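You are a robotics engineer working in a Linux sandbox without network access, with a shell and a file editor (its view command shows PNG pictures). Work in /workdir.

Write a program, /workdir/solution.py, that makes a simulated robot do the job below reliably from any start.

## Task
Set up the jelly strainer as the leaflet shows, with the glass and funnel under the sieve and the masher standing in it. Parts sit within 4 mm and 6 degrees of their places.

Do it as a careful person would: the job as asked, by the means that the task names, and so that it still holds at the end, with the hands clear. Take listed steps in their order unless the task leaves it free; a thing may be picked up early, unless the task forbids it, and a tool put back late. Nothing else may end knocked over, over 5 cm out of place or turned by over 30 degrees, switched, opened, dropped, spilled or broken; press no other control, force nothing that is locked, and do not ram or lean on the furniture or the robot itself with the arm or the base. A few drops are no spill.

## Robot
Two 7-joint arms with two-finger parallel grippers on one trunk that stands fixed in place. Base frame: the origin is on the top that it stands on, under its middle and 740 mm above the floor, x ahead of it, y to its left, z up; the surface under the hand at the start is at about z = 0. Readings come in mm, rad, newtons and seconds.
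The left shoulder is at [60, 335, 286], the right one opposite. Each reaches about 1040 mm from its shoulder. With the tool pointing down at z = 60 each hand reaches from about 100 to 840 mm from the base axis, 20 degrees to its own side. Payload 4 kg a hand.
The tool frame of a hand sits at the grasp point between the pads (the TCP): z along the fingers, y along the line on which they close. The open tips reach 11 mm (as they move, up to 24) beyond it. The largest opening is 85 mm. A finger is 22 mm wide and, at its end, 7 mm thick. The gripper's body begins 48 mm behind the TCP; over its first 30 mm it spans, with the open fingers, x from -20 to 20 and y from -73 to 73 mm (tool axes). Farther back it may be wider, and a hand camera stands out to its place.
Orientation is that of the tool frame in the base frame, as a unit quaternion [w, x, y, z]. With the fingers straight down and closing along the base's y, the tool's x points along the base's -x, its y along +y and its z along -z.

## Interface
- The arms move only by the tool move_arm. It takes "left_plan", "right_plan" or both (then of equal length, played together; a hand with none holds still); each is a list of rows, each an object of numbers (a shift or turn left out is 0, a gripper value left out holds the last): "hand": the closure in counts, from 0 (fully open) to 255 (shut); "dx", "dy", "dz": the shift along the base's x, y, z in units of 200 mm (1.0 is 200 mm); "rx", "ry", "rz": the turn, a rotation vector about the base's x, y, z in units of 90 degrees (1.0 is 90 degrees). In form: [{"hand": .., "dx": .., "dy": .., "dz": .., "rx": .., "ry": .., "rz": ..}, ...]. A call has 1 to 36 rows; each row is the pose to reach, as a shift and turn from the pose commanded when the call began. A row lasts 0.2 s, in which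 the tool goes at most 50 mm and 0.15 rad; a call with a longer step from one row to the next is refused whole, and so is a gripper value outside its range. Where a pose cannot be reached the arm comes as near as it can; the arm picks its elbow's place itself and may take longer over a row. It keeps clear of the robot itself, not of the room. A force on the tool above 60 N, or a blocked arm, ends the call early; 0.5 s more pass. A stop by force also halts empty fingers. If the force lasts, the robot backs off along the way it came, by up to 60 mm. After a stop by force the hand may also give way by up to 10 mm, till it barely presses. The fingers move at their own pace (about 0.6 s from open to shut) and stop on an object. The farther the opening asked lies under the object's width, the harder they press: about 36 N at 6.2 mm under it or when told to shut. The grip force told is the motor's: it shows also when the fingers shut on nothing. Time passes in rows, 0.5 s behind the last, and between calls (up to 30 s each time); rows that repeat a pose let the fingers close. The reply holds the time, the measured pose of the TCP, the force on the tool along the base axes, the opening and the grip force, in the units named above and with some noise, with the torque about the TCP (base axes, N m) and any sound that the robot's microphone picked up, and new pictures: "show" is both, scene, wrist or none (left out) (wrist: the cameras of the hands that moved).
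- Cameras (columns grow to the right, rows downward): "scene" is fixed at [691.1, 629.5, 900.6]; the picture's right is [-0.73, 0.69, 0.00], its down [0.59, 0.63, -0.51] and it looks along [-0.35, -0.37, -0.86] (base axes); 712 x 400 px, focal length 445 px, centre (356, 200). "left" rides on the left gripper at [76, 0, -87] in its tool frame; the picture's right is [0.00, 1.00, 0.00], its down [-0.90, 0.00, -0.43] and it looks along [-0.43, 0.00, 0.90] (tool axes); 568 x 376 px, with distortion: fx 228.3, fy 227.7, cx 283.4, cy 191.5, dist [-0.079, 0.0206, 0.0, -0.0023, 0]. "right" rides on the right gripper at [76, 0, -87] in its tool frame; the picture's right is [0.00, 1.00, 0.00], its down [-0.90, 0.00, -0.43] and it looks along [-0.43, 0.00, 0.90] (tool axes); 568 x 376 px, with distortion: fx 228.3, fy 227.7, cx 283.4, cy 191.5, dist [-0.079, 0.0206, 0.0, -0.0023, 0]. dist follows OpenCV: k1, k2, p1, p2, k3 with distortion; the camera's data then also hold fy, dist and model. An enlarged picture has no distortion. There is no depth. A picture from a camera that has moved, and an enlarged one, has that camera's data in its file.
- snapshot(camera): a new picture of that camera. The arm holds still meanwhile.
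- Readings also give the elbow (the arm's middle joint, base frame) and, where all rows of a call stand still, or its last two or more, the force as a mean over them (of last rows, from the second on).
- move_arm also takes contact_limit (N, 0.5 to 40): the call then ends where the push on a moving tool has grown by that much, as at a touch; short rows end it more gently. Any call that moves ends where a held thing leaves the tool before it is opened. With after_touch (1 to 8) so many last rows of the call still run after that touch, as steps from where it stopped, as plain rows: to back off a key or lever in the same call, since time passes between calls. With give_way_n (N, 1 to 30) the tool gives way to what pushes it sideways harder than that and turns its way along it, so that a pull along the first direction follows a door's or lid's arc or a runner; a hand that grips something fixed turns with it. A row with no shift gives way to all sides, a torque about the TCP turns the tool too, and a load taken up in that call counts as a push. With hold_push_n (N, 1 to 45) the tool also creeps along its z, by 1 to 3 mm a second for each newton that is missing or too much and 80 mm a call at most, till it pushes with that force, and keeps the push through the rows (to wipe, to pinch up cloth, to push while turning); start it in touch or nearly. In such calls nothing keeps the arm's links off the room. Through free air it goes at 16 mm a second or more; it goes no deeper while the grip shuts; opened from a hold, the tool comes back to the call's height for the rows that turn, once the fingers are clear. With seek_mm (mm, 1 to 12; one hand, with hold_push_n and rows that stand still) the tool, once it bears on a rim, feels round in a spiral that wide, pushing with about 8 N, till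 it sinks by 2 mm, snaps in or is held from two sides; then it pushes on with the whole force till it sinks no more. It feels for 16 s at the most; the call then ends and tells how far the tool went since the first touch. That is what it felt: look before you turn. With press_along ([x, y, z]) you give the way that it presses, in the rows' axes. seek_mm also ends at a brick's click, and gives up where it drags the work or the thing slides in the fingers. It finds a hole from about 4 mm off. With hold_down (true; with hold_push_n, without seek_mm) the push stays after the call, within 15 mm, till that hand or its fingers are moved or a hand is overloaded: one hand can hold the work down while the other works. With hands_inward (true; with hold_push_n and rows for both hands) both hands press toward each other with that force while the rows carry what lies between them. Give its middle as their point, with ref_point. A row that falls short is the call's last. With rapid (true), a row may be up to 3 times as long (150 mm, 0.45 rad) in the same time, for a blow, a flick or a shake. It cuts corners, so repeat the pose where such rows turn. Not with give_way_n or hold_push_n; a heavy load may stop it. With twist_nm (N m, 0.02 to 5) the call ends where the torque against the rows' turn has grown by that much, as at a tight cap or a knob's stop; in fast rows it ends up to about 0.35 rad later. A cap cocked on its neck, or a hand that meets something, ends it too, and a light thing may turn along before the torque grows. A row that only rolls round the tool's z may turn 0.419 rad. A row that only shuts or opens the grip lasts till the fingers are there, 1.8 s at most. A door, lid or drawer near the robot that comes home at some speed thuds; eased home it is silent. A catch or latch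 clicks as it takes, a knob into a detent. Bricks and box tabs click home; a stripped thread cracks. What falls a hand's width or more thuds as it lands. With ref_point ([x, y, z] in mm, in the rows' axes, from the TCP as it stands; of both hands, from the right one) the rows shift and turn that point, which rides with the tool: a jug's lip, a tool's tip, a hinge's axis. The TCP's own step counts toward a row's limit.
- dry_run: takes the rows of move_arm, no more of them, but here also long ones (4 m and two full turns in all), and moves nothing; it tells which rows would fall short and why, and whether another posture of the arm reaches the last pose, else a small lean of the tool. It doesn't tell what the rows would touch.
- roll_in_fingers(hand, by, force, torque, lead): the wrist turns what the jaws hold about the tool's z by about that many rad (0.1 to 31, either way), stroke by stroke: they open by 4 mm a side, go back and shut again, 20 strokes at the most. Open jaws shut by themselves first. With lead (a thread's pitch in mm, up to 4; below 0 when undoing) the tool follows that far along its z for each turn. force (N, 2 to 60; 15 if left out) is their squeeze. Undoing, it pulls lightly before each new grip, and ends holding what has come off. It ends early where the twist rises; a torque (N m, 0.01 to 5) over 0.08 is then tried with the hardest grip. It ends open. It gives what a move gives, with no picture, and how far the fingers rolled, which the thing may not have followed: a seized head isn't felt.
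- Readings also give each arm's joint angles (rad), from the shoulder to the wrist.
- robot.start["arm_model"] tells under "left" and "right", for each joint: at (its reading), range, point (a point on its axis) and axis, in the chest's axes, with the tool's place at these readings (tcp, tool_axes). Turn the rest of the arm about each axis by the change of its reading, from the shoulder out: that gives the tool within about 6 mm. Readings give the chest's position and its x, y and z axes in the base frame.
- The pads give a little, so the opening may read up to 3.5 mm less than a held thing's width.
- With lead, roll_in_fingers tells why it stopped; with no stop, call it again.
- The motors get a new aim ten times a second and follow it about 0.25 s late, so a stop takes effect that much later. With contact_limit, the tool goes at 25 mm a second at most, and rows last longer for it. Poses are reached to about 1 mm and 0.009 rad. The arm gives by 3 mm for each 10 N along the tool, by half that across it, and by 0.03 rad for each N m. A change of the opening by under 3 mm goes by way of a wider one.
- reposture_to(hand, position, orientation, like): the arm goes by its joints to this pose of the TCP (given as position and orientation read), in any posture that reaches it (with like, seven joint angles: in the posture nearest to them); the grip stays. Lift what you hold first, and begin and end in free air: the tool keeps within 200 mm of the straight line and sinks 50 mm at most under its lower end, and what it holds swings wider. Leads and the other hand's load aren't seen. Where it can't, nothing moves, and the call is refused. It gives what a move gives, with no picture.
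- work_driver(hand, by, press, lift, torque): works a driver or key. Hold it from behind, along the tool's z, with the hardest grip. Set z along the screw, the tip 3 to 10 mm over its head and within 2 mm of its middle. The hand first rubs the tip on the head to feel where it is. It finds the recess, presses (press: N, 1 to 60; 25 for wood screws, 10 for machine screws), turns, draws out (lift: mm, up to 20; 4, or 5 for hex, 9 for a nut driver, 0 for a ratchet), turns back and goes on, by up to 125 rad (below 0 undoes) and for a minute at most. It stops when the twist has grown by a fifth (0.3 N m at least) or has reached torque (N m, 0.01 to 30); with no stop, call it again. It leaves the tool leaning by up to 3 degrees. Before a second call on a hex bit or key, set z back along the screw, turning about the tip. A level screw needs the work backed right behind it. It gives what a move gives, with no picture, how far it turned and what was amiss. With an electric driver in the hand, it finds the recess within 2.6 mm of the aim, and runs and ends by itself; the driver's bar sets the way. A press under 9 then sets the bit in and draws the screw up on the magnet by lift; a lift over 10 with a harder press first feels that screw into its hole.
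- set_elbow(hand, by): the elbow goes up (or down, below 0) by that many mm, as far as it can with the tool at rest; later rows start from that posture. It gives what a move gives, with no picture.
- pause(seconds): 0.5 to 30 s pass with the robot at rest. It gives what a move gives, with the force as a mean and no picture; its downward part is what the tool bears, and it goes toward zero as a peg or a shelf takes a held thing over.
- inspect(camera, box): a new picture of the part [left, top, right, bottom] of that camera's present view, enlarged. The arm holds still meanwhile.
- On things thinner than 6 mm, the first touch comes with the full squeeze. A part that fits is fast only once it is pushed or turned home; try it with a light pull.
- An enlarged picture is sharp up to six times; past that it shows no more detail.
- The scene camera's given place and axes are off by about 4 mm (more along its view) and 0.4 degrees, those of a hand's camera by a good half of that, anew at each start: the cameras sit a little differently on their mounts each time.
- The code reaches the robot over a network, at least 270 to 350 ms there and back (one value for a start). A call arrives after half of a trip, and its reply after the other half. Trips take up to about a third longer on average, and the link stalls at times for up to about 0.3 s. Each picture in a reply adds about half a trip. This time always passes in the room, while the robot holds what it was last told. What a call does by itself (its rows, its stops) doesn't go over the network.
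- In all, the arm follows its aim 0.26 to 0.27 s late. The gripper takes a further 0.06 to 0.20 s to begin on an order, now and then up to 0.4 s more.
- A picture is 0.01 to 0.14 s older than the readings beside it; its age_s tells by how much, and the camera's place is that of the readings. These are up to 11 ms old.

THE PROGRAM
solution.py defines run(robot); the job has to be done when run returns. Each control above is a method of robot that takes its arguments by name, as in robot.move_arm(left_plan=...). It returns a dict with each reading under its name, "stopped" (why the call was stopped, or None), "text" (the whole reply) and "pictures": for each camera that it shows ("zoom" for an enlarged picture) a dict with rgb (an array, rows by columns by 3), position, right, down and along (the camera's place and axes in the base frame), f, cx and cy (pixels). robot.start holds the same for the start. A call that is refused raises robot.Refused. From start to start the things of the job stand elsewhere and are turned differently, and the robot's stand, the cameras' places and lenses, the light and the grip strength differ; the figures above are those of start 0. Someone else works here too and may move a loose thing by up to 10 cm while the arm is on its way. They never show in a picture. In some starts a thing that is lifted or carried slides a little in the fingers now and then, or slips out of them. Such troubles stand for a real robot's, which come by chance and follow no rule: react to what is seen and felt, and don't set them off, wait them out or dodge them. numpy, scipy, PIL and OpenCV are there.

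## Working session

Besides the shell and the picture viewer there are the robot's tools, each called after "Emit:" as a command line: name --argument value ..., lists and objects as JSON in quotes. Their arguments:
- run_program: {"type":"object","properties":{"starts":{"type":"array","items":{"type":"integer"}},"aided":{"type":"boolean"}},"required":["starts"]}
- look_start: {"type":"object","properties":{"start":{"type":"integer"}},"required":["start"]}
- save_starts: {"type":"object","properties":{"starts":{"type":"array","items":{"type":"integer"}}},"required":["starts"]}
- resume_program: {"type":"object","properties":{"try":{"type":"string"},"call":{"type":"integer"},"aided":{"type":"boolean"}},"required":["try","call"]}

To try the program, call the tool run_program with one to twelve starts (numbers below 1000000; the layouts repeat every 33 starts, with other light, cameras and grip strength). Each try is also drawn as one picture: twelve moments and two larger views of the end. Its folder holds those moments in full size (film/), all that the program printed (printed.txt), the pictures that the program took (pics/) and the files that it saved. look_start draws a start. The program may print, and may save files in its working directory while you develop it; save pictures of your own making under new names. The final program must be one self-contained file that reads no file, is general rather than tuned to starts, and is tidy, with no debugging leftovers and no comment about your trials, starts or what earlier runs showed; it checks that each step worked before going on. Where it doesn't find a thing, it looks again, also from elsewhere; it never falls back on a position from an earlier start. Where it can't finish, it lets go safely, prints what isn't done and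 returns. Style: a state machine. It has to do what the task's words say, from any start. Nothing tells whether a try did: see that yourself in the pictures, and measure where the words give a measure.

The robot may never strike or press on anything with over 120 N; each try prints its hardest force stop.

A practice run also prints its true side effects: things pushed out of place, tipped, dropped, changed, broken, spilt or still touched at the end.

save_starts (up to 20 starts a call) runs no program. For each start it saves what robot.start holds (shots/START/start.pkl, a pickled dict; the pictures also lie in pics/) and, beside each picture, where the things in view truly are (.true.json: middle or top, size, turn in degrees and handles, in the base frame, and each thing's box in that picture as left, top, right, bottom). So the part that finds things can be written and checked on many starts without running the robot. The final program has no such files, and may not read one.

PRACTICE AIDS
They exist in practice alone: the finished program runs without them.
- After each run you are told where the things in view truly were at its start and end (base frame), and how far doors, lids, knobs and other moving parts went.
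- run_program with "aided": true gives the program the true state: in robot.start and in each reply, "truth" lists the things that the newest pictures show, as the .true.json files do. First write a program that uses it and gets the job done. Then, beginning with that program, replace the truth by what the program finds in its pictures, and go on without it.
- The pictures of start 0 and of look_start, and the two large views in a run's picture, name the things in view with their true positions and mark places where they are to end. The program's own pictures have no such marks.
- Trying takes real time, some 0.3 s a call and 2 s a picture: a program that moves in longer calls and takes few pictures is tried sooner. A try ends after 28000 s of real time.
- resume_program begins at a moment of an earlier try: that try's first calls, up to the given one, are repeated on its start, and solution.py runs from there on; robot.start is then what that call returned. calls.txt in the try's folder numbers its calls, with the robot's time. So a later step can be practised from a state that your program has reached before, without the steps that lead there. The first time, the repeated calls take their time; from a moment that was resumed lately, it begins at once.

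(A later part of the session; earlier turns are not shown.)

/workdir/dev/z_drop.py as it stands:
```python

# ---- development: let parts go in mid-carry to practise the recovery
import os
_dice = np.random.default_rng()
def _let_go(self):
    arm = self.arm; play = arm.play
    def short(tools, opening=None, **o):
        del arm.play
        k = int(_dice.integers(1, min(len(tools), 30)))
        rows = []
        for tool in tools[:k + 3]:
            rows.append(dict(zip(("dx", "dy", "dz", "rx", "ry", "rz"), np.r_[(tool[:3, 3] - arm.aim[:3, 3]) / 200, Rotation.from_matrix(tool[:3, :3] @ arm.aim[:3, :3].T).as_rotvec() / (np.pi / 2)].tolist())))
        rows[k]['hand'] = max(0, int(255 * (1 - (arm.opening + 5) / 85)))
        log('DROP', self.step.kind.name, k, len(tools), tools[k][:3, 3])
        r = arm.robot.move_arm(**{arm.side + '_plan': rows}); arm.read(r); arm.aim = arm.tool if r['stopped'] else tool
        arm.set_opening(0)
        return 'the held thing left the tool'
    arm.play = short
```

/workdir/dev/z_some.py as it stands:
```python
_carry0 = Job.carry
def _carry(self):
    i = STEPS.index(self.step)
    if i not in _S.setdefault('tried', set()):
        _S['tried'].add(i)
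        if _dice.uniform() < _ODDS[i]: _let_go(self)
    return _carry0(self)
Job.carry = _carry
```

Emit:
run_program --starts '[0,2,5,8,10,14,19,22]' --aided true

```text
start 0: the program ran to its end; ended at 1522 s after 572 calls; force stops 0; side effects: none; picture: runs/040_start0/film.png
truly, at the start (base frame, mm): strainer foot middle [431.0, 186.0, 24.0], turned -53.0 degrees; strainer leg middle [564.0, 479.0, 107.0], turned -113.0 degrees; strainer leg middle [544.0, 433.0, 107.0], turned -113.0 degrees; strainer leg middle [525.0, 387.0, 107.0], turned -113.0 degrees; jelly glass middle [272.0, 352.0, 39.0], turned -116.0 degrees; jam funnel middle [668.0, 370.0, 23.0], turned -51.0 degrees; sieve hoop middle [150.0, 159.0, 8.0], turned 90.0 degrees; cone sieve middle [214.0, -55.0, 42.0], turned 36.0 degrees; wooden masher middle [353.0, 5.0, 61.0], turned -89.0 degrees; leg block middle [544.0, 433.0, 19.0], turned -113.0 degrees; leaflet middle [632.0, -67.0, 133.0], turned -143.0 degrees; windfall quince middle [338.0, -303.0, 42.0], turned -135.0 degrees; windfall quince middle [219.0, -305.0, 42.0], turned -35.0 degrees
truly, at the end (base frame, mm): strainer foot middle [431.0, 186.0, 24.0], turned -53.0 degrees; strainer leg middle [440.0, 117.0, 112.0], turned 160.0 degrees; strainer leg middle [367.0, 213.0, 112.0], turned -113.0 degrees; strainer leg middle [487.0, 228.0, 112.0], turned -113.0 degrees; jelly glass middle [432.0, 186.0, 52.0], turned -116.0 degrees; jam funnel middle [432.0, 185.0, 100.0], turned -51.0 degrees; sieve hoop middle [420.0, 191.0, 199.0], turned 67.0 degrees; cone sieve middle [430.0, 184.0, 180.0], turned 35.0 degrees; wooden masher middle [430.0, 163.0, 204.0], turned -85.0 degrees; windfall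 quince middle [338.0, -303.0, 42.0], turned -135.0 degrees; windfall quince middle [219.0, -305.0, 42.0], turned -35.0 degrees; windfall quince middle [295.0, -405.0, 37.0], turned -85.0 degrees
carry: the held thing left the tool
lay_down: the leg had to be put down for a new grip
carry: the held thing left the tool
carry: the held thing left the tool
shove: the masher is out of reach
shove: the masher is out of reach
shove: the masher is out of reach
shove: the masher is out of reach
shove: the masher is out of reach
shove: the masher is out of reach
shove: the masher is out of reach
shove: the masher is out of reach
shove: the masher is out of reach
shove: the masher is out of reach
shove: the masher is out of reach
Not in place: masher

start 2: the program ran to its end; ended at 887 s after 379 calls; force stops 0; side effects: strainer leg0 was dropped, not set down; strainer funnel was dropped, not set down; strainer sieve was dropped, not set down; picture: runs/040_start2/film.png
truly, at the start (base frame, mm): strainer foot middle [170.0, 110.0, 24.0], turned -89.0 degrees; strainer leg middle [298.0, 364.0, 107.0], turned -103.0 degrees; strainer leg middle [286.0, 315.0, 107.0], turned -103.0 degrees; strainer leg middle [274.0, 267.0, 107.0], turned -103.0 degrees; jelly glass middle [4.0, 124.0, 39.0], turned 173.0 degrees; jam funnel middle [-41.0, 257.0, 23.0], turned 166.0 degrees; sieve hoop middle [21.0, -155.0, 8.0], turned -73.0 degrees; cone sieve middle [266.0, -255.0, 42.0], turned 4.0 degrees; wooden masher middle [338.0, -51.0, 61.0], turned 150.0 degrees; leaflet middle [511.0, 12.0, 133.0], turned -89.0 degrees; leg block middle [286.0, 315.0, 19.0], turned -103.0 degrees; stewing pan middle [480.0, 605.0, 46.0], turned 75.0 degrees
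truly, at the end (base frame, mm): strainer foot middle [170.0, 110.0, 24.0], turned -89.0 degrees; strainer leg middle [137.0, 49.0, 112.0], turned -115.0 degrees; strainer leg middle [134.0, 170.0, 112.0], turned -88.0 degrees; strainer leg middle [240.0, 112.0, 112.0], turned -103.0 degrees; jelly glass middle [171.0, 111.0, 52.0], turned 173.0 degrees; jam funnel middle [169.0, 111.0, 100.0], turned 151.0 degrees; sieve hoop middle [183.0, 110.0, 199.0], turned -89.0 degrees; cone sieve middle [170.0, 110.0, 180.0], turned 11.0 degrees; wooden masher middle [170.0, 110.0, 203.0], turned 150.0 degrees; windfall quince middle [421.0, -411.0, 42.0], turned 10.0 degrees; leg block middle [286.0, 316.0, 19.0], turned -103.0 degrees; windfall quince middle [503.0, -326.0, 42.0], turned -90.0 degrees; stewing pan middle [480.0, 605.0, 46.0], turned 75.0 degrees
carry: the held thing left the tool
carry: the held thing left the tool
carry: the held thing left the tool
carry: the held thing left the tool
The strainer is set up.

start 5: the program ran to its end; ended at 1416 s after 485 calls; force stops 0; side effects: strainer leg1 was dropped, not set down; strainer jar was dropped, not set down; picture: runs/040_start5/film.png
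truly, at the start (base frame, mm): strainer foot middle [297.0, 344.0, 24.0], turned 39.0 degrees; strainer leg middle [530.0, 289.0, 107.0], turned -139.0 degrees; strainer leg middle [492.0, 256.0, 107.0], turned -139.0 degrees; strainer leg middle [454.0, 224.0, 107.0], turned -139.0 degrees; jelly glass middle [630.0, 487.0, 39.0], turned 100.0 degrees; jam funnel middle [453.0, 434.0, 23.0], turned -39.0 degrees; sieve hoop middle [141.0, 182.0, 8.0], turned 81.0 degrees; cone sieve middle [285.0, -10.0, 42.0], turned 103.0 degrees; wooden masher middle [491.0, 103.0, 61.0], turned -64.0 degrees; leaflet middle [638.0, 25.0, 133.0], turned -133.0 degrees; leg block middle [492.0, 256.0, 19.0], turned -139.0 degrees; windfall quince middle [338.0, -303.0, 42.0], turned -135.0 degrees; windfall quince middle [219.0, -305.0, 42.0], turned -35.0 degrees
truly, at the end (base frame, mm): strainer foot middle [297.0, 344.0, 24.0], turned 39.0 degrees; strainer leg middle [530.0, 289.0, 107.0], turned -139.0 degrees; strainer leg middle [177.0, 328.0, 28.0], turned -37.0 degrees; strainer leg middle [366.0, 355.0, 112.0], turned -135.0 degrees; jelly glass middle [297.0, 343.0, 52.0], turned 145.0 degrees; jam funnel middle [297.0, 343.0, 100.0], turned -39.0 degrees; sieve hoop middle [141.0, 182.0, 8.0], turned 81.0 degrees; cone sieve middle [285.0, -10.0, 42.0], turned 103.0 degrees; wooden masher middle [491.0, 103.0, 61.0], turned -64.0 degrees; windfall quince middle [338.0, -303.0, 42.0], turned -135.0 degrees; windfall quince middle [219.0, -305.0, 42.0], turned -35.0 degrees; windfall quince middle [295.0, -405.0, 37.0], turned -85.0 degrees
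carry: the held thing left the tool
lay_down: the glass had to be put down for a new grip
carry: the held thing left the tool
carry: the held thing left the tool
shove: the leg is out of reach
shove: the leg is out of reach
shove: the leg is out of reach
shove: the leg is out of reach
shove: the leg is out of reach
shove: the leg is out of reach
shove: the leg is out of reach
shove: the leg is out of reach
shove: the leg is out of reach
shove: the leg is out of reach
shove: the leg is out of reach
Not in place: leg, leg, hoop, sieve, masher

start 8: the program ran to its end; ended at 1299 s after 550 calls; force stops 0; side effects: none; picture: runs/040_start8/film.png
truly, at the start (base frame, mm): strainer foot middle [230.0, -27.0, 24.0], turned -94.0 degrees; strainer leg middle [284.0, 286.0, 107.0], turned -81.0 degrees; strainer leg middle [292.0, 236.0, 107.0], turned -81.0 degrees; strainer leg middle [300.0, 187.0, 107.0], turned -81.0 degrees; jelly glass middle [381.0, -55.0, 39.0], turned -127.0 degrees; jam funnel middle [69.0, 186.0, 23.0], turned -139.0 degrees; sieve hoop middle [212.0, -309.0, 8.0], turned 99.0 degrees; cone sieve middle [417.0, -224.0, 42.0], turned 162.0 degrees; wooden masher middle [451.0, 57.0, 61.0], turned -19.0 degrees; windfall quince middle [603.0, -426.0, 42.0], turned -90.0 degrees; windfall quince middle [521.0, -511.0, 42.0], turned 10.0 degrees; leg block middle [292.0, 236.0, 19.0], turned -81.0 degrees; leaflet middle [650.0, -31.0, 133.0], turned -97.0 degrees; windfall quince middle [645.0, -528.0, 37.0], turned -40.0 degrees
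truly, at the end (base frame, mm): strainer foot middle [230.0, -27.0, 24.0], turned -94.0 degrees; strainer leg middle [191.0, -85.0, 112.0], turned -76.0 degrees; strainer leg middle [200.0, 36.0, 112.0], turned 132.0 degrees; strainer leg middle [300.0, -32.0, 112.0], turned -81.0 degrees; jelly glass middle [230.0, -28.0, 52.0], turned -126.0 degrees; jam funnel middle [231.0, -29.0, 100.0], turned -125.0 degrees; sieve hoop middle [223.0, -39.0, 199.0], turned 146.0 degrees; cone sieve middle [230.0, -27.0, 180.0], turned 163.0 degrees; wooden masher middle [230.0, -27.0, 203.0], turned 37.0 degrees; leg block middle [292.0, 236.0, 19.0], turned -81.0 degrees
carry: the held thing left the tool
lay_down: the funnel had to be put down for a new grip
carry: the held thing left the tool
carry: the held thing left the tool
carry: the held thing left the tool
lay_down: the masher had to be put down for a new grip
lay_down: the masher had to be put down for a new grip
The strainer is set up.

start 10: the program ran to its end; ended at 1928 s after 702 calls; force stops 0; side effects: strainer leg1 on the floor; picture: runs/040_start10/film.png
truly, at the start (base frame, mm): strainer foot middle [251.0, 190.0, 24.0], turned 98.0 degrees; strainer leg middle [444.0, 402.0, 107.0], turned -103.0 degrees; strainer leg middle [432.0, 353.0, 107.0], turned -103.0 degrees; strainer leg middle [421.0, 305.0, 107.0], turned -103.0 degrees; jelly glass middle [202.0, 339.0, 39.0], turned 168.0 degrees; jam funnel middle [126.0, 466.0, 23.0], turned -4.0 degrees; sieve hoop middle [202.0, -87.0, 8.0], turned 151.0 degrees; cone sieve middle [528.0, 9.0, 42.0], turned -77.0 degrees; wooden masher middle [416.0, 77.0, 61.0], turned 105.0 degrees; leg block middle [432.0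, 353.0, 19.0], turned -103.0 degrees; leaflet middle [626.0, 309.0, 133.0], turned -86.0 degrees; stewing pan middle [580.0, 705.0, 46.0], turned 75.0 degrees; windfall quince middle [603.0, -226.0, 42.0], turned -90.0 degrees
truly, at the end (base frame, mm): strainer foot middle [251.0, 190.0, 24.0], turned 98.0 degrees; strainer leg middle [277.0, 255.0, 112.0], turned -103.0 degrees; strainer leg middle [294.0, 135.0, 112.0], turned -88.0 degrees; jelly glass middle [250.0, 189.0, 52.0], turned -16.0 degrees; jam funnel middle [249.0, 188.0, 100.0], turned -24.0 degrees; sieve hoop middle [202.0, -87.0, 8.0], turned 151.0 degrees; cone sieve middle [528.0, 9.0, 42.0], turned -77.0 degrees; wooden masher middle [416.0, 77.0, 61.0], turned 105.0 degrees; windfall quince middle [521.0, -311.0, 42.0], turned 10.0 degrees
carry: the held thing left the tool
lay_down: the glass had to be put down for a new grip
carry: the held thing left the tool
carry: the held thing left the tool
shove: the leg is out of reach
shove: the leg is out of reach
shove: the leg is out of reach
shove: the leg is out of reach
shove: the leg is out of reach
examine: the leg is not where it was
examine: the leg is not where it was
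shove: the leg is out of reach
shove: the leg is out of reach
shove: the leg is out of reach
approach: the leg is not where it was
approach: the leg is not where it was
approach: the leg is not where it was
approach: the leg is not where it was
approach: the leg is not where it was
approach: the leg is not where it was
approach: the leg is not where it was
approach: the leg is not where it was
approach: the leg is not where it was
approach: the leg is not where it was
approach: the leg is not where it was
approach: the leg is not where it was
Not in place: leg, hoop, sieve, masher

start 14: the program ran to its end; ended at 2075 s after 729 calls; force stops 0; side effects: none; picture: runs/040_start14/film.png
truly, at the start (base frame, mm): strainer foot middle [293.0, 324.0, 24.0], turned 15.0 degrees; strainer leg middle [667.0, 329.0, 107.0], turned -166.0 degrees; strainer leg middle [619.0, 317.0, 107.0], turned -166.0 degrees; strainer leg middle [570.0, 305.0, 107.0], turned -166.0 degrees; jelly glass middle [461.0, 475.0, 39.0], turned -131.0 degrees; jam funnel middle [494.0, 210.0, 23.0], turned -176.0 degrees; sieve hoop middle [139.0, 112.0, 8.0], turned 32.0 degrees; cone sieve middle [262.0, -20.0, 42.0], turned 101.0 degrees; wooden masher middle [370.0, 114.0, 61.0], turned 97.0 degrees; leaflet middle [673.0, 1.0, 133.0], turned -136.0 degrees; leg block middle [619.0, 317.0, 19.0], turned -166.0 degrees; windfall quince middle [338.0, -303.0, 42.0], turned -135.0 degrees; windfall quince middle [219.0, -305.0, 42.0], turned -35.0 degrees
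truly, at the end (base frame, mm): strainer foot middle [293.0, 324.0, 24.0], turned 16.0 degrees; strainer leg middle [245.0, 274.0, 112.0], turned -166.0 degrees; strainer leg middle [275.0, 391.0, 112.0], turned -166.0 degrees; strainer leg middle [361.0, 306.0, 112.0], turned -28.0 degrees; jelly glass middle [81.0, 113.0, 39.0], turned 16.0 degrees; jam funnel middle [509.0, 150.0, 23.0], turned 174.0 degrees; sieve hoop middle [228.0, 315.0, 22.0], turned 38.0 degrees; cone sieve middle [262.0, -20.0, 42.0], turned 101.0 degrees; wooden masher middle [370.0, 112.0, 61.0], turned 98.0 degrees; windfall quince middle [338.0, -303.0, 42.0], turned -135.0 degrees; windfall quince middle [219.0, -305.0, 42.0], turned -35.0 degrees; windfall quince middle [295.0, -405.0, 37.0], turned -85.0 degrees
carry: the held thing left the tool
lay_down: the leg had to be put down for a new grip
approach: the leg is not where it was
insert: the leg stopped 28 mm short of its seat
carry: the held thing left the tool
audit: no longer seen in place: funnel
lay_down: the funnel had to be put down for a new grip
audit: no longer seen in place: glass
lay_down: the glass had to be put down for a new grip
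shove: the glass had to be pushed to where it can be gripped
shove: the glass had to be pushed to where it can be gripped
shove: the glass had to be pushed to where it can be gripped
shove: the glass had to be pushed to where it can be gripped
shove: the glass had to be pushed to where it can be gripped
examine: 401.26440163617997 is not a number from -400 to 400
shove: the glass had to be pushed to where it can be gripped
shove: the glass had to be pushed to where it can be gripped
shove: the glass had to be pushed to where it can be gripped
shove: the glass had to be pushed to where it can be gripped
Not in place: glass, funnel, hoop, sieve, masher

start 19: the program ran to its end; ended at 874 s after 380 calls; force stops 0; side effects: none; picture: runs/040_start19/film.png
truly, at the start (base frame, mm): strainer foot middle [233.0, 9.0, 24.0], turned -97.0 degrees; strainer leg middle [361.0, 255.0, 107.0], turned -100.0 degrees; strainer leg middle [352.0, 206.0, 107.0], turned -100.0 degrees; strainer leg middle [343.0, 157.0, 107.0], turned -100.0 degrees; jelly glass middle [56.0, 162.0, 39.0], turned 11.0 degrees; jam funnel middle [213.0, 335.0, 23.0], turned -43.0 degrees; sieve hoop middle [207.0, -243.0, 8.0], turned 71.0 degrees; cone sieve middle [425.0, -222.0, 42.0], turned -165.0 degrees; wooden masher middle [446.0, 3.0, 61.0], turned 118.0 degrees; leg block middle [352.0, 206.0, 19.0], turned -100.0 degrees; leaflet middle [617.0, 81.0, 133.0], turned -85.0 degrees; stewing pan middle [580.0, 505.0, 46.0], turned 75.0 degrees; windfall quince middle [603.0, -426.0, 42.0], turned -90.0 degrees; windfall quince middle [521.0, -511.0, 42.0], turned 10.0 degrees
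truly, at the end (base frame, mm): strainer foot middle [233.0, 9.0, 24.0], turned -97.0 degrees; strainer leg middle [190.0, -46.0, 112.0], turned -100.0 degrees; strainer leg middle [206.0, 74.0, 112.0], turned -100.0 degrees; strainer leg middle [303.0, 0.0, 112.0], turned -101.0 degrees; jelly glass middle [233.0, 10.0, 52.0], turned -6.0 degrees; jam funnel middle [233.0, 9.0, 100.0], turned -43.0 degrees; sieve hoop middle [228.0, 21.0, 199.0], turned 22.0 degrees; cone sieve middle [232.0, 9.0, 180.0], turned -166.0 degrees; wooden masher middle [232.0, 10.0, 203.0], turned -113.0 degrees; leg block middle [352.0, 206.0, 19.0], turned -100.0 degrees
carry: the held thing left the tool
carry: the held thing left the tool
shove: the masher had to be pushed to where it can be gripped
lay_down: the masher had to be put down for a new grip
The strainer is set up.

start 22: the program ran to its end; ended at 1064 s after 458 calls; force stops 0; side effects: none; picture: runs/040_start22/film.png
truly, at the start (base frame, mm): strainer foot middle [385.0, 260.0, 24.0], turned -55.0 degrees; strainer leg middle [698.0, 299.0, 107.0], turned -168.0 degrees; strainer leg middle [649.0, 289.0, 107.0], turned -168.0 degrees; strainer leg middle [600.0, 279.0, 107.0], turned -168.0 degrees; jelly glass middle [467.0, 64.0, 39.0], turned -89.0 degrees; jam funnel middle [479.0, 610.0, 23.0], turned -14.0 degrees; sieve hoop middle [130.0, 165.0, 8.0], turned -2.0 degrees; cone sieve middle [219.0, -116.0, 42.0], turned -148.0 degrees; wooden masher middle [294.0, 13.0, 61.0], turned -91.0 degrees; leg block middle [649.0, 289.0, 19.0], turned -168.0 degrees; leaflet middle [683.0, 6.0, 133.0], turned -128.0 degrees; windfall quince middle [337.0, -303.0, 42.0],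 turned -135.0 degrees
truly, at the end (base frame, mm): strainer foot middle [385.0, 260.0, 24.0], turned -55.0 degrees; strainer leg middle [391.0, 190.0, 112.0], turned -168.0 degrees; strainer leg middle [322.0, 290.0, 112.0], turned -168.0 degrees; strainer leg middle [443.0, 300.0, 112.0], turned 95.0 degrees; jelly glass middle [386.0, 260.0, 52.0], turned -88.0 degrees; jam funnel middle [385.0, 260.0, 100.0], turned -14.0 degrees; sieve hoop middle [396.0, 268.0, 199.0], turned -55.0 degrees; cone sieve middle [387.0, 259.0, 180.0], turned -176.0 degrees; wooden masher middle [387.0, 261.0, 203.0], turned -84.0 degrees; windfall quince middle [337.0, -303.0, 42.0], turned -135.0 degrees; windfall quince middle [219.0, -305.0, 42.0], turned -35.0 degrees; windfall quince middle [295.0, -405.0, 37.0], turned -85.0 degrees
carry: the held thing left the tool
insert: the leg stopped 37 mm short of its seat
carry: the held thing left the tool
carry: the held thing left the tool
approach: the masher is not where it was
lay_down: the masher had to be put down for a new grip
The strainer is set up.
```

```bash
cd /workdir; ls; ls src dev; wc -l src/*; cat dev/build.sh
```

```text
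dev
pics
runs
shots
solution.py
src
start0
v
dev:
around.sh
bak1
bak2
brief.sh
build.sh
c1.py
c2.py
c3.py
cal1.py
cal2.py
cam4r.npy
common.py
ds.py
e1.py
ed.py
f1.py
f2.py
f3.py
fall1.py
fall2.py
fe.py
g1.py
g2.py
g3.py
h1.py
h2.py
h3.py
h4.py
ik0.py
lib0.py
m1.py
m2.py
m3.py
m4.py
m5.py
meas.py
mf2.py
mf3.py
mk10.py
mk2.py
mk3.py
mk4.py
mk5.py
mk6.py
mk7.py
mk8.py
mk9.py
mkresume.py
mock.py
mockfall.py
p2.py
p3.py
p4.py
pan.py
pan2.py
pan3.py
prof.py
seeks.sh
show.py
side.py
sol.py
story.py
summ.py
survey_run.py
tools.py
w1.py
w2.py
w3.py
w4.py
w5.py
w6.py
z_debug.py
z_drop.py
z_explore.py
z_off.py
z_resume.py
z_some.py

src:
a_head.py
b_view.py
c_motion.py
d_shapes.py
e_fit.py
f_find.py
g_bench.py
h_plan.py
i_job.py
   98 src/a_head.py
   91 src/b_view.py
  345 src/c_motion.py
  188 src/d_shapes.py
  170 src/e_fit.py
  162 src/f_find.py
  279 src/g_bench.py
  186 src/h_plan.py
  437 src/i_job.py
 1956 total
cd /workdir/src; cat [a-y]_*.py > ../dev/sol.py
if [ "$1" = dev ]; then cat ../dev/sol.py ../dev/z_debug.py > ../solution.py; fi
if [ "$1" = final ]; then cp ../dev/sol.py ../solution.py; fi
if [ "$1" = explore ]; then cat ../dev/sol.py ../dev/z_debug.py ../dev/z_drop.py ../dev/z_explore.py > ../solution.py; fi
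if [ "$1" = drop ]; then (cat ../dev/sol.py ../dev/z_debug.py ../dev/z_drop.py ../dev/z_some.py; echo "_ODDS = $2") > ../solution.py; fi
```

```bash
cd /workdir; cat src/i_job.py
```

```text
# ---------------------------------------------------------------- the job

class State(Enum):
    SURVEY = auto()
    CALIBRATE = auto()
    EXAMINE = auto()
    APPROACH = auto()
    GRASP = auto()
    CARRY = auto()
    INSERT = auto()
    RELEASE = auto()
    CHECK = auto()
    AUDIT = auto()
    LAY_DOWN = auto()
    SHOVE = auto()
    RECOVER = auto()
    PUT_BACK = auto()
    FINISH = auto()
    DONE = auto()


GOOD_MATCH = 0.38
PATIENCE = 12  # setbacks in one step


class Job:
    """The state machine. Each state is a method that returns the next state."""

    def __init__(self, robot):
        self.robot, self.bench = robot, Bench()
        self.team = Team(robot, self.bench)
        self.first_views = [arm.view(arm.lens) for arm in self.team.arms]
        self.team.enlist(self.first_views)
        self.arm = self.team.arms[0]     # the one at work
        self.grip = GRIPS[GLASS][0]      # how it takes the part
        self.hold = None                 # the frame that its tool is to have in the part's
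        self.origin = None               # where the part was taken from
        self.hitches = 0                 # the setbacks since it was taken
        self.clearing = None             # where it is to be put down, if it cannot go straight to its seat
        self.audited = True              # whether the stand was looked over since a part was last taken
        self.record = defaultdict(list)  # the setbacks in each step

    @property
    def step(self):
        return next((step for step in STEPS if step not in self.bench.built), None)

    @property
    def setbacks(self):
        return self.record[self.step]

    @property
    def misses(self):
        return sum(isinstance(setback, Stuck) for setback in self.setbacks)

    def run(self):
        state = State.SURVEY
        while state is not State.DONE:
            try:
                state = getattr(self, state.name.lower())()
            except (Setback, self.robot.Refused) as setback:
                print(f"{state.name.lower()}: {setback}")
                self.setbacks.append(setback)
                state = {State.PUT_BACK: State.FINISH, State.FINISH: State.DONE}.get(
                    state, State.RECOVER if len(self.setbacks) < PATIENCE else State.PUT_BACK)

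    def next_step(self):
        if not self.step:
            return State.FINISH if self.audited else State.AUDIT
        return State.EXAMINE if self.step.kind in self.bench.upset else State.APPROACH

    # ------------------------------------------------------------ the states

    def survey(self):
        """Looks over the table from both sides and finds the things on it."""
        bench, team = self.bench, self.team
        views = [] if bench.poses else list(self.first_views)
        for arm in sorted(team.free, key=lambda one: one.pose[1] * one.outward):
            aside = 60 * (len(self.setbacks) % 3)
            for pose in ((450, arm.outward * (220 + aside), 400, np.pi, 25 * DEG, 0),
                         (230 + aside, arm.outward * 130, 380, np.pi, 0, 0), arm.rests[0]):
                with suppress(Setback):
                    team.travel(arm, [np.array(pose, float)], detour=False)
                    views.append(arm.look())
        survey = Survey(views or [arm.look() for arm in team.arms])
        missing = bench.take_stock(survey, [arm.chain.column()[0] for arm in team.arms], self.arm.load)
        if not bench.built:
            team.enlist(self.first_views + views)
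        pressing = [kind for kind in missing if kind not in bench.upset or kind is self.step.kind]
        for kind in pressing:
            bench.doubt(kind)
        if pressing:
            raise Lost("not found: " + ", ".join(kind.name for kind in pressing))
        if self.arm.load:
            return State.CARRY
        if not bench.built:
            return State.CALIBRATE
        return self.next_step() if self.audited else State.AUDIT

    def calibrate(self):
        """Finds out how each hand's camera sits on its mount, from three views of the bare foot."""
        poses = self.bench.poses
        for arm in self.team.free:
            if arm.calibrated:
                continue
            self.arm, views, guesses = arm, [], []
            self.team.park(self.team.other(arm), [poses[FOOT]])
            for before_camera in ((0, 0, 310), (60, -15, 205), (-60, -15, 205)):
                if self.team.face(arm, poses[FOOT][:3, 3] + 30 * UP, before_camera, [view.yaw for view in views]):
                    views.append(arm.look(place(poses[FOOT], FOOT.hull(14))))
                    guesses.append(self.locate(FOOT, views[-1], (10, 10, 5, 0, 0, 0.03 if guesses else 0.6)))
                    poses[FOOT] = upright(*np.mean(guesses, axis=0)[:2, 3], 0, yaw_of(guesses[-1]))
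            if len(views) > 1:
                mount, foot, miss = calibrate(views, arm.mount, guesses)
                if miss > 0.7:
                    raise Lost("the views of the foot do not agree")
                arm.mount, arm.calibrated, poses[FOOT] = mount, True, foot
        return self.next_step()

    def examine(self):
        """Looks from two sides at a part that may have fallen or may sit askew."""
        bench, step, kind = self.bench, self.step, self.step.kind
        guess = bench.next_part(kind)
        around = place(guess, kind.middle) + ring(max(kind.radius, 0.6 * kind.height) + 20, 0)
        lengthwise = [yaw_of(ground_under(kind, guess)) + turn for turn in (0, np.pi) if toppled(guess)]
        views = list(islice(self.views_of(np.r_[place(guess, kind.hull(15)), around], 260, 12 * DEG, lengthwise), 2))
        part = self.accept(kind, fit_fallen(views, kind, guess, bench.fixtures()))
        if not bench.sits_right(step, part):
            return State.APPROACH
        bench.tick_off(step, part)
        return self.next_step()

    def approach(self):
        """Chooses the arm and the grip for the next part, and measures the part from above it."""
        step, team = self.step, self.team
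        part = self.bench.next_part(step.kind)
        plan = team.assign(step, part, self.arm)
        if not plan and step.kind in self.bench.upset:
            return State.SHOVE
        if not plan:
            self.bench.doubt(step.kind)
            raise Lost(f"the {step.kind.name} seems to be out of reach")
        self.arm, tools, seat = plan
        team.tried[self.arm, step] += [tool_pose(tool) for tool in tools]
        self.grip, self.clearing = grip_for(step.kind, part), None if seat.depth else seat
        team.park(team.other(self.arm), [part, seat.pose])
        goals = [self.over(part, tool, 30) for tool in tools]
        cramped = self.arm.chain.strain(np.array(goals), [-8], hand_balls(FULL_OPENING), team.obstacles(self.arm))
        if toppled(part) or np.isinf(cramped[0]):
            self.arm.set_opening(self.grip.opening)
        chosen = team.travel(self.arm, goals, goals[0][2] - tools[0][2, 3])
        self.hold = np.linalg.inv(part) @ tools[chosen]
        self.arm.rest()
        if abs(yaw_of(np.linalg.inv(part) @ self.sight_part(7))) > 20 * DEG:
            self.bench.upset.setdefault(step.kind, [])
            raise Setback(f"the {step.kind.name} is turned otherwise than it seemed")
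        return State.GRASP

    def grasp(self):
        """Lowers the open fingers round the part, shuts them and lifts it free."""
        arm, step = self.arm, self.step
        part = self.bench.poses[step.kind]
        start, height = self.over(part, part @ self.hold, 6), (part @ self.hold)[2, 3]
        arm.glide([raised(start, 20), start], opening=self.grip.opening)
        arm.settle(start)
        arm.shift((0, 0, height - start[2]), pace=5, contact_limit=4)
        if arm.pose[2] > height + 4:
            raise Lost(f"the fingers touched something on their way round the {step.kind.name}")
        self.origin = self.sight_part(2)
        arm.settle(tool_pose(self.origin @ self.hold))
        arm.set_opening(0)
        self.audited, self.hitches = False, 0
        self.expect_hold()
        arm.load, arm.held = step.kind, np.linalg.inv(arm.tool) @ self.bench.poses.pop(step.kind)
        arm.shift((0, 0, step.lift), pace=10)
        self.expect_hold()
        return State.CARRY

    def carry(self):
        """Brings the part over its seat, or over the clearing."""
        self.bring(self.clearing or self.bench.seat(self.step))
        return State.LAY_DOWN if self.clearing else State.INSERT

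    def insert(self):
        """Measures the part in the fingers and the stand under it, and lowers it until it bears."""
        self.sight_load(self.side_views() if self.misses % 3 else [])
        self.sight_stand()
        self.lower(self.bench.seat(self.step), 2.5)
        return State.RELEASE

    def release(self):
        """Lets go and draws the hand up."""
        self.let_go(0)
        return State.CHECK

    def check(self):
        """Measures where the part has come to sit."""
        step, bench = self.step, self.bench
        part = self.sight_seated(step, self.arm.look(place(bench.seat(step).pose, step.kind.hull(10))))
        if part is None or not bench.sits_right(step, part):
            bench.reopen(step)
            raise Setback(f"the {step.kind.name} does not seem to sit right")
        bench.tick_off(step, part)
        return self.next_step()

    def audit(self):
        """Looks at the stand from the sides until every part fitted so far is seen to sit right."""
        bench, unseen = self.bench, list(self.bench.built)
        top = max(step.seat[2] + step.kind.height for step in unseen)
        for view in self.views_of(place(bench.poses[FOOT], np.r_[ring(92, 0), ring(75, top)]), 320, -18 * DEG):
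            with suppress(Lost):
                self.accept(FOOT, best_of(self.fit_stand(view, 3, whole) for whole in (True, False)))
                unseen = [step for step in unseen if self.sight_seated(step, view) is None]
                self.audited = True
            if not unseen:
                return self.next_step()
        if not self.audited:
            raise Lost("the stand is not in sight")
        for step in unseen:
            bench.reopen(step)
        raise Lost("no longer seen in place: " + ", ".join(step.kind.name for step in unseen))

    def lay_down(self):
        """Puts the part down in the clearing."""
        self.set_down(self.clearing, 45)
        self.bench.upset.setdefault(self.step.kind, [])
        raise Lost(f"the {self.step.kind.name} had to be put down for a new grip")

    def shove(self):
        """Pushes a part that no grip can reach to where it has more room."""
        kind, team = self.step.kind, self.team
        plan = team.shove(kind)
        if not plan:
            raise Lost(f"the {kind.name} is out of reach")
        self.arm, start, stroke = plan
        team.park(team.other(self.arm), [self.bench.poses[kind]])
        self.arm.set_opening(1)
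        team.travel(self.arm, [raised(start, CARRY_HEIGHT)], CARRY_HEIGHT)
        if not self.arm.glide([start], pace=5, contact_limit=4):
            self.arm.shift(stroke, pace=5, contact_limit=6)
            self.arm.shift(-8 * unit(stroke), pace=5)
        self.arm.shift(CARRY_HEIGHT * UP, pace=20)
        self.audited = False
        raise Lost(f"the {kind.name} had to be pushed to where it can be gripped")

    def recover(self):
        """Backs off after a setback and decides where to go on."""
        arm, step, lost = self.arm, self.step, isinstance(self.setbacks[-1], Lost)
        if arm.load and self.holds():
            arm.shift((0, 0, np.clip(420 - arm.pose[2], 0, 40)), pace=10)
            self.hitches += 1
            if self.hitches % 4 == 0:
                seats = (seat for seat in self.team.spare_seats(step.kind) if len(self.hovers(seat)))
                self.clearing = next(seats, self.clearing)
            return State.SURVEY if lost else State.CARRY
        if arm.load:
            self.bench.upset[step.kind] = [self.bench.seat(step).pose, self.origin]
            arm.load, lost = None, True
        self.back_off()
        return State.EXAMINE if self.next_step() is State.EXAMINE and not lost else State.SURVEY

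    def put_back(self):
        """Sets down a part that cannot be fitted, where it came from."""
        step, origin = self.step, self.origin
        if self.arm.load and self.holds():
            seat = (Bed(step.kind, ground_under(step.kind, origin), 20) if toppled(origin)
                    else Seat(step.kind, origin, step.lift))
            self.bring(seat)
            self.set_down(seat, 0)
        self.back_off()
        return State.FINISH

    def finish(self):
        """Draws the hands clear, and tells what is not done."""
        undone = [step.kind.name for step in STEPS if step not in self.bench.built]
        print("Not in place: " + ", ".join(undone) if undone else "The strainer is set up.")
        self.team.park(self.arm, [self.bench.poses.get(FOOT, frame())])
        return State.DONE

    # ------------------------------------------------------------ moves within the states

    def over(self, part, tool, clear):
        """The tool's pose, raised until the finger tips are clear of the part's top."""
        top = place(part, self.step.kind.skin)[:, 2].max()
        return raised(tool_pose(tool), max(top + clear + tip_reach(self.grip.opening) - tool[2, 3], 0))

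    def hovers(self, seat):
        """The best poses of the tool that have the held part over the seat."""
        arm, balls = self.arm, hand_balls(self.grip.opening)
        poses, costs = self.team.hovers(arm, arm.pose[None], seat, arm.held, balls, self.team.obstacles(arm))
        return cheapest(poses, costs[0], 8)

    def bring(self, seat):
        arm, team = self.arm, self.team
        team.park(team.other(arm), [arm.tool, seat.pose])
        team.travel(arm, self.hovers(seat), seat.depth + HOVER)
        arm.rest()

    def set_down(self, seat, back):
        with suppress(Stuck):
            self.sight_load()
        self.lower(seat, 25)
        self.let_go(back)

    def lower(self, seat, within):
        """Lowers the part until it bears, which has to be within so much of the seat.

        A short part that lands on a rim is felt in; one that keeps landing there is aimed a little aside.
        """
        arm = self.arm
        poses = seat.puttings(arm.tool, arm.held)
        if not len(poses):
            raise Setback(f"the {seat.kind.name} has turned too far in the fingers")
        seated = poses[abs(wrap(poses[:, 3:] - arm.pose[3:])).sum(1).argmin()]
        entry = raised(seated, seat.depth + 3)
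        if self.misses > 1:
            entry[:3] += PLAY * heading(self.misses * 135 * DEG)
        if not arm.glide([raised(entry, max(arm.pose[2] - entry[2] - 4, 3)), entry], pace=5, contact_limit=5):
            arm.settle(entry)
            arm.shift((0, 0, -seat.depth - 5), pace=4, contact_limit=10)
            on_rim = seat.depth and arm.pose[2] > seated[2] + within and self.holds()
            if on_rim and seat.kind is not LEG and arm.feel_down() > 1.5:
                arm.shift((0, 0, seated[2] - arm.pose[2] - 2), pace=4, contact_limit=10)
        self.expect_hold()
        if arm.pose[2] > seated[2] + within:
            raise Stuck(f"the {seat.kind.name} stopped {arm.pose[2] - seated[2]:.0f} mm short of its seat")

    def let_go(self, back):
        """Opens the fingers, and draws them back by so much along themselves and then up."""
        arm, step = self.arm, self.step
        part = self.bench.poses[step.kind] = arm.tool @ arm.held
        arm.set_opening(self.grip.opening)
        arm.load, drawn = None, arm.aim @ frame(-back * UP)
        arm.glide([tool_pose(drawn), self.over(part, drawn, 20)], pace=20)
        arm.set_opening(FULL_OPENING)

    def back_off(self):
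        arm = self.arm
        arm.set_opening(max(arm.opening, self.grip.opening))
        arm.shift((0, 0, np.clip(280 - arm.pose[2], 0, 80)), pace=20)
        arm.set_opening(FULL_OPENING)

    # ------------------------------------------------------------ looking and feeling

    def holds(self):
        least, most = self.grip.widths
        return least < self.arm.opening < most

    def expect_hold(self):
        if not self.holds():
            raise Lost(f"the fingers, {self.arm.opening:.0f} mm apart, do not hold the {self.step.kind.name}")

    def views_of(self, points, distance, pitch, shunned=()):
        """Enlarged views of the points, one after the other from different sides."""
        team, middle, shunned = self.team, frame(points.mean(0)), list(shunned)
        for self.arm in sorted(team.free, key=lambda arm: abs(gap(middle, frame(arm.chain.shoulder)) - 380)):
            team.park(team.other(self.arm), [middle])
            for aside in (50, -50):
                with suppress(Setback):
                    if team.face(self.arm, middle[:3, 3], (aside, -30, distance), shunned, pitch):
                        shunned.append(self.arm.pose[3])
                        yield self.arm.look(points)

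    def accept(self, kind, fit):
        if fit.match < GOOD_MATCH:
            self.bench.doubt(kind)
            raise Lost(f"the {kind.name} is not where it was")
        self.bench.poses[kind] = fit.pose
        return fit.pose

    def locate(self, kind, view, spread, others=()):
        """Measures a thing near where it was last seen."""
        guess = self.bench.poses[kind]
        pivot = frame(place(guess, kind.middle)) if toppled(guess) else guess
        return self.accept(kind, fit_outline([view], kind.pieces, guess, spread, pivot, others))

    def sight_part(self, spread):
        """Measures the part that is to be taken."""
        kind = self.step.kind
        guess = self.bench.poses[kind]
        view = self.arm.look(place(guess, kind.hull(2 * spread + 6)))
        lean = 0.01 * (kind is LEG and not toppled(guess))
        turn = spread / max(kind.height, kind.radius) if toppled(guess) else spread * kind.period / 24
        return self.locate(kind, view, (spread, spread, 0, lean, lean, turn), self.bench.fixtures())

    def sight_load(self, side_views=()):
        """Measures how the part sits in the fingers."""
        arm = self.arm
        self.expect_hold()
        guess = arm.tool @ arm.held
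        hull = place(guess, arm.load.hull(10))
        fit = fit_held([arm.look(np.r_[hull, hull - 20 * UP]), *side_views], arm.load, guess)
        if fit.match < GOOD_MATCH:
            raise Stuck(f"the {arm.load.name} cannot be made out in the fingers")
        arm.held = np.linalg.inv(arm.tool) @ fit.pose

    def side_views(self):
        """The other hand's view of the held part along the pads' axis, lined up on the stand; if it gets one."""
        arm, team, foot = self.arm, self.team, self.bench.poses[FOOT]
        helper, views = team.other(arm), []
        points = np.r_[place(arm.tool @ arm.held, arm.load.hull(15)), place(foot, FOOT.hull(5))]
        with suppress(Setback):
            shunned = arm.pose[3] + np.array([0, np.pi])
            if helper in team.ready and team.face(helper, points.mean(0), (0, -30, 330), shunned, -18 * DEG):
                view = helper.look(points)
                stand = self.fit_stand(view, 3, whole=True)
                view.camera = frame((foot - stand.pose)[:3, 3]) @ view.camera
                views += [view] if stand.match > GOOD_MATCH else []
        team.park(helper, [arm.tool, foot])
        return views

    def fit_stand(self, view, spread, whole):
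        """The fit of the whole stand, or of what its parts leave in sight of the foot."""
        arm, foot, built = self.arm, self.bench.poses[FOOT], self.bench.built_pieces()
        hiding = ([] if whole else [(built, foot)]) + ([(arm.load.pieces, arm.tool @ arm.held)] if arm.load else [])
        pieces = FOOT.pieces + (built if whole else [])
        return fit_outline([view], pieces, foot, (spread, spread, 0, 0, 0, spread / 100), others=hiding)

    def sight_stand(self):
        """Measures the stand under the held part, unless that hides it."""
        step, foot = self.step, self.bench.poses[FOOT]
        view = self.arm.look(place(foot, np.r_[FOOT.hull(5), ring(75, step.seat[2] + step.depth)]))
        fit = self.fit_stand(view, 2, whole=step.kind is not LEG)
        if fit.points > 40:
            self.accept(FOOT, fit)

    def sight_seated(self, step, view):
        """The pose of a step's part, if the view shows it at its seat; or None."""
        spread = (2, 2, 2, 0.02, 0.02, 0.02 * bool(step.kind.period))
        fit = fit_outline([view], step.kind.pieces, self.bench.seat(step).pose, spread,
                          others=self.bench.fixtures(but=step))
        return fit.pose if fit.match > GOOD_MATCH and self.bench.sits_right(step, fit.pose, 6) else None


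def run(robot):
    Job(robot).run()
```

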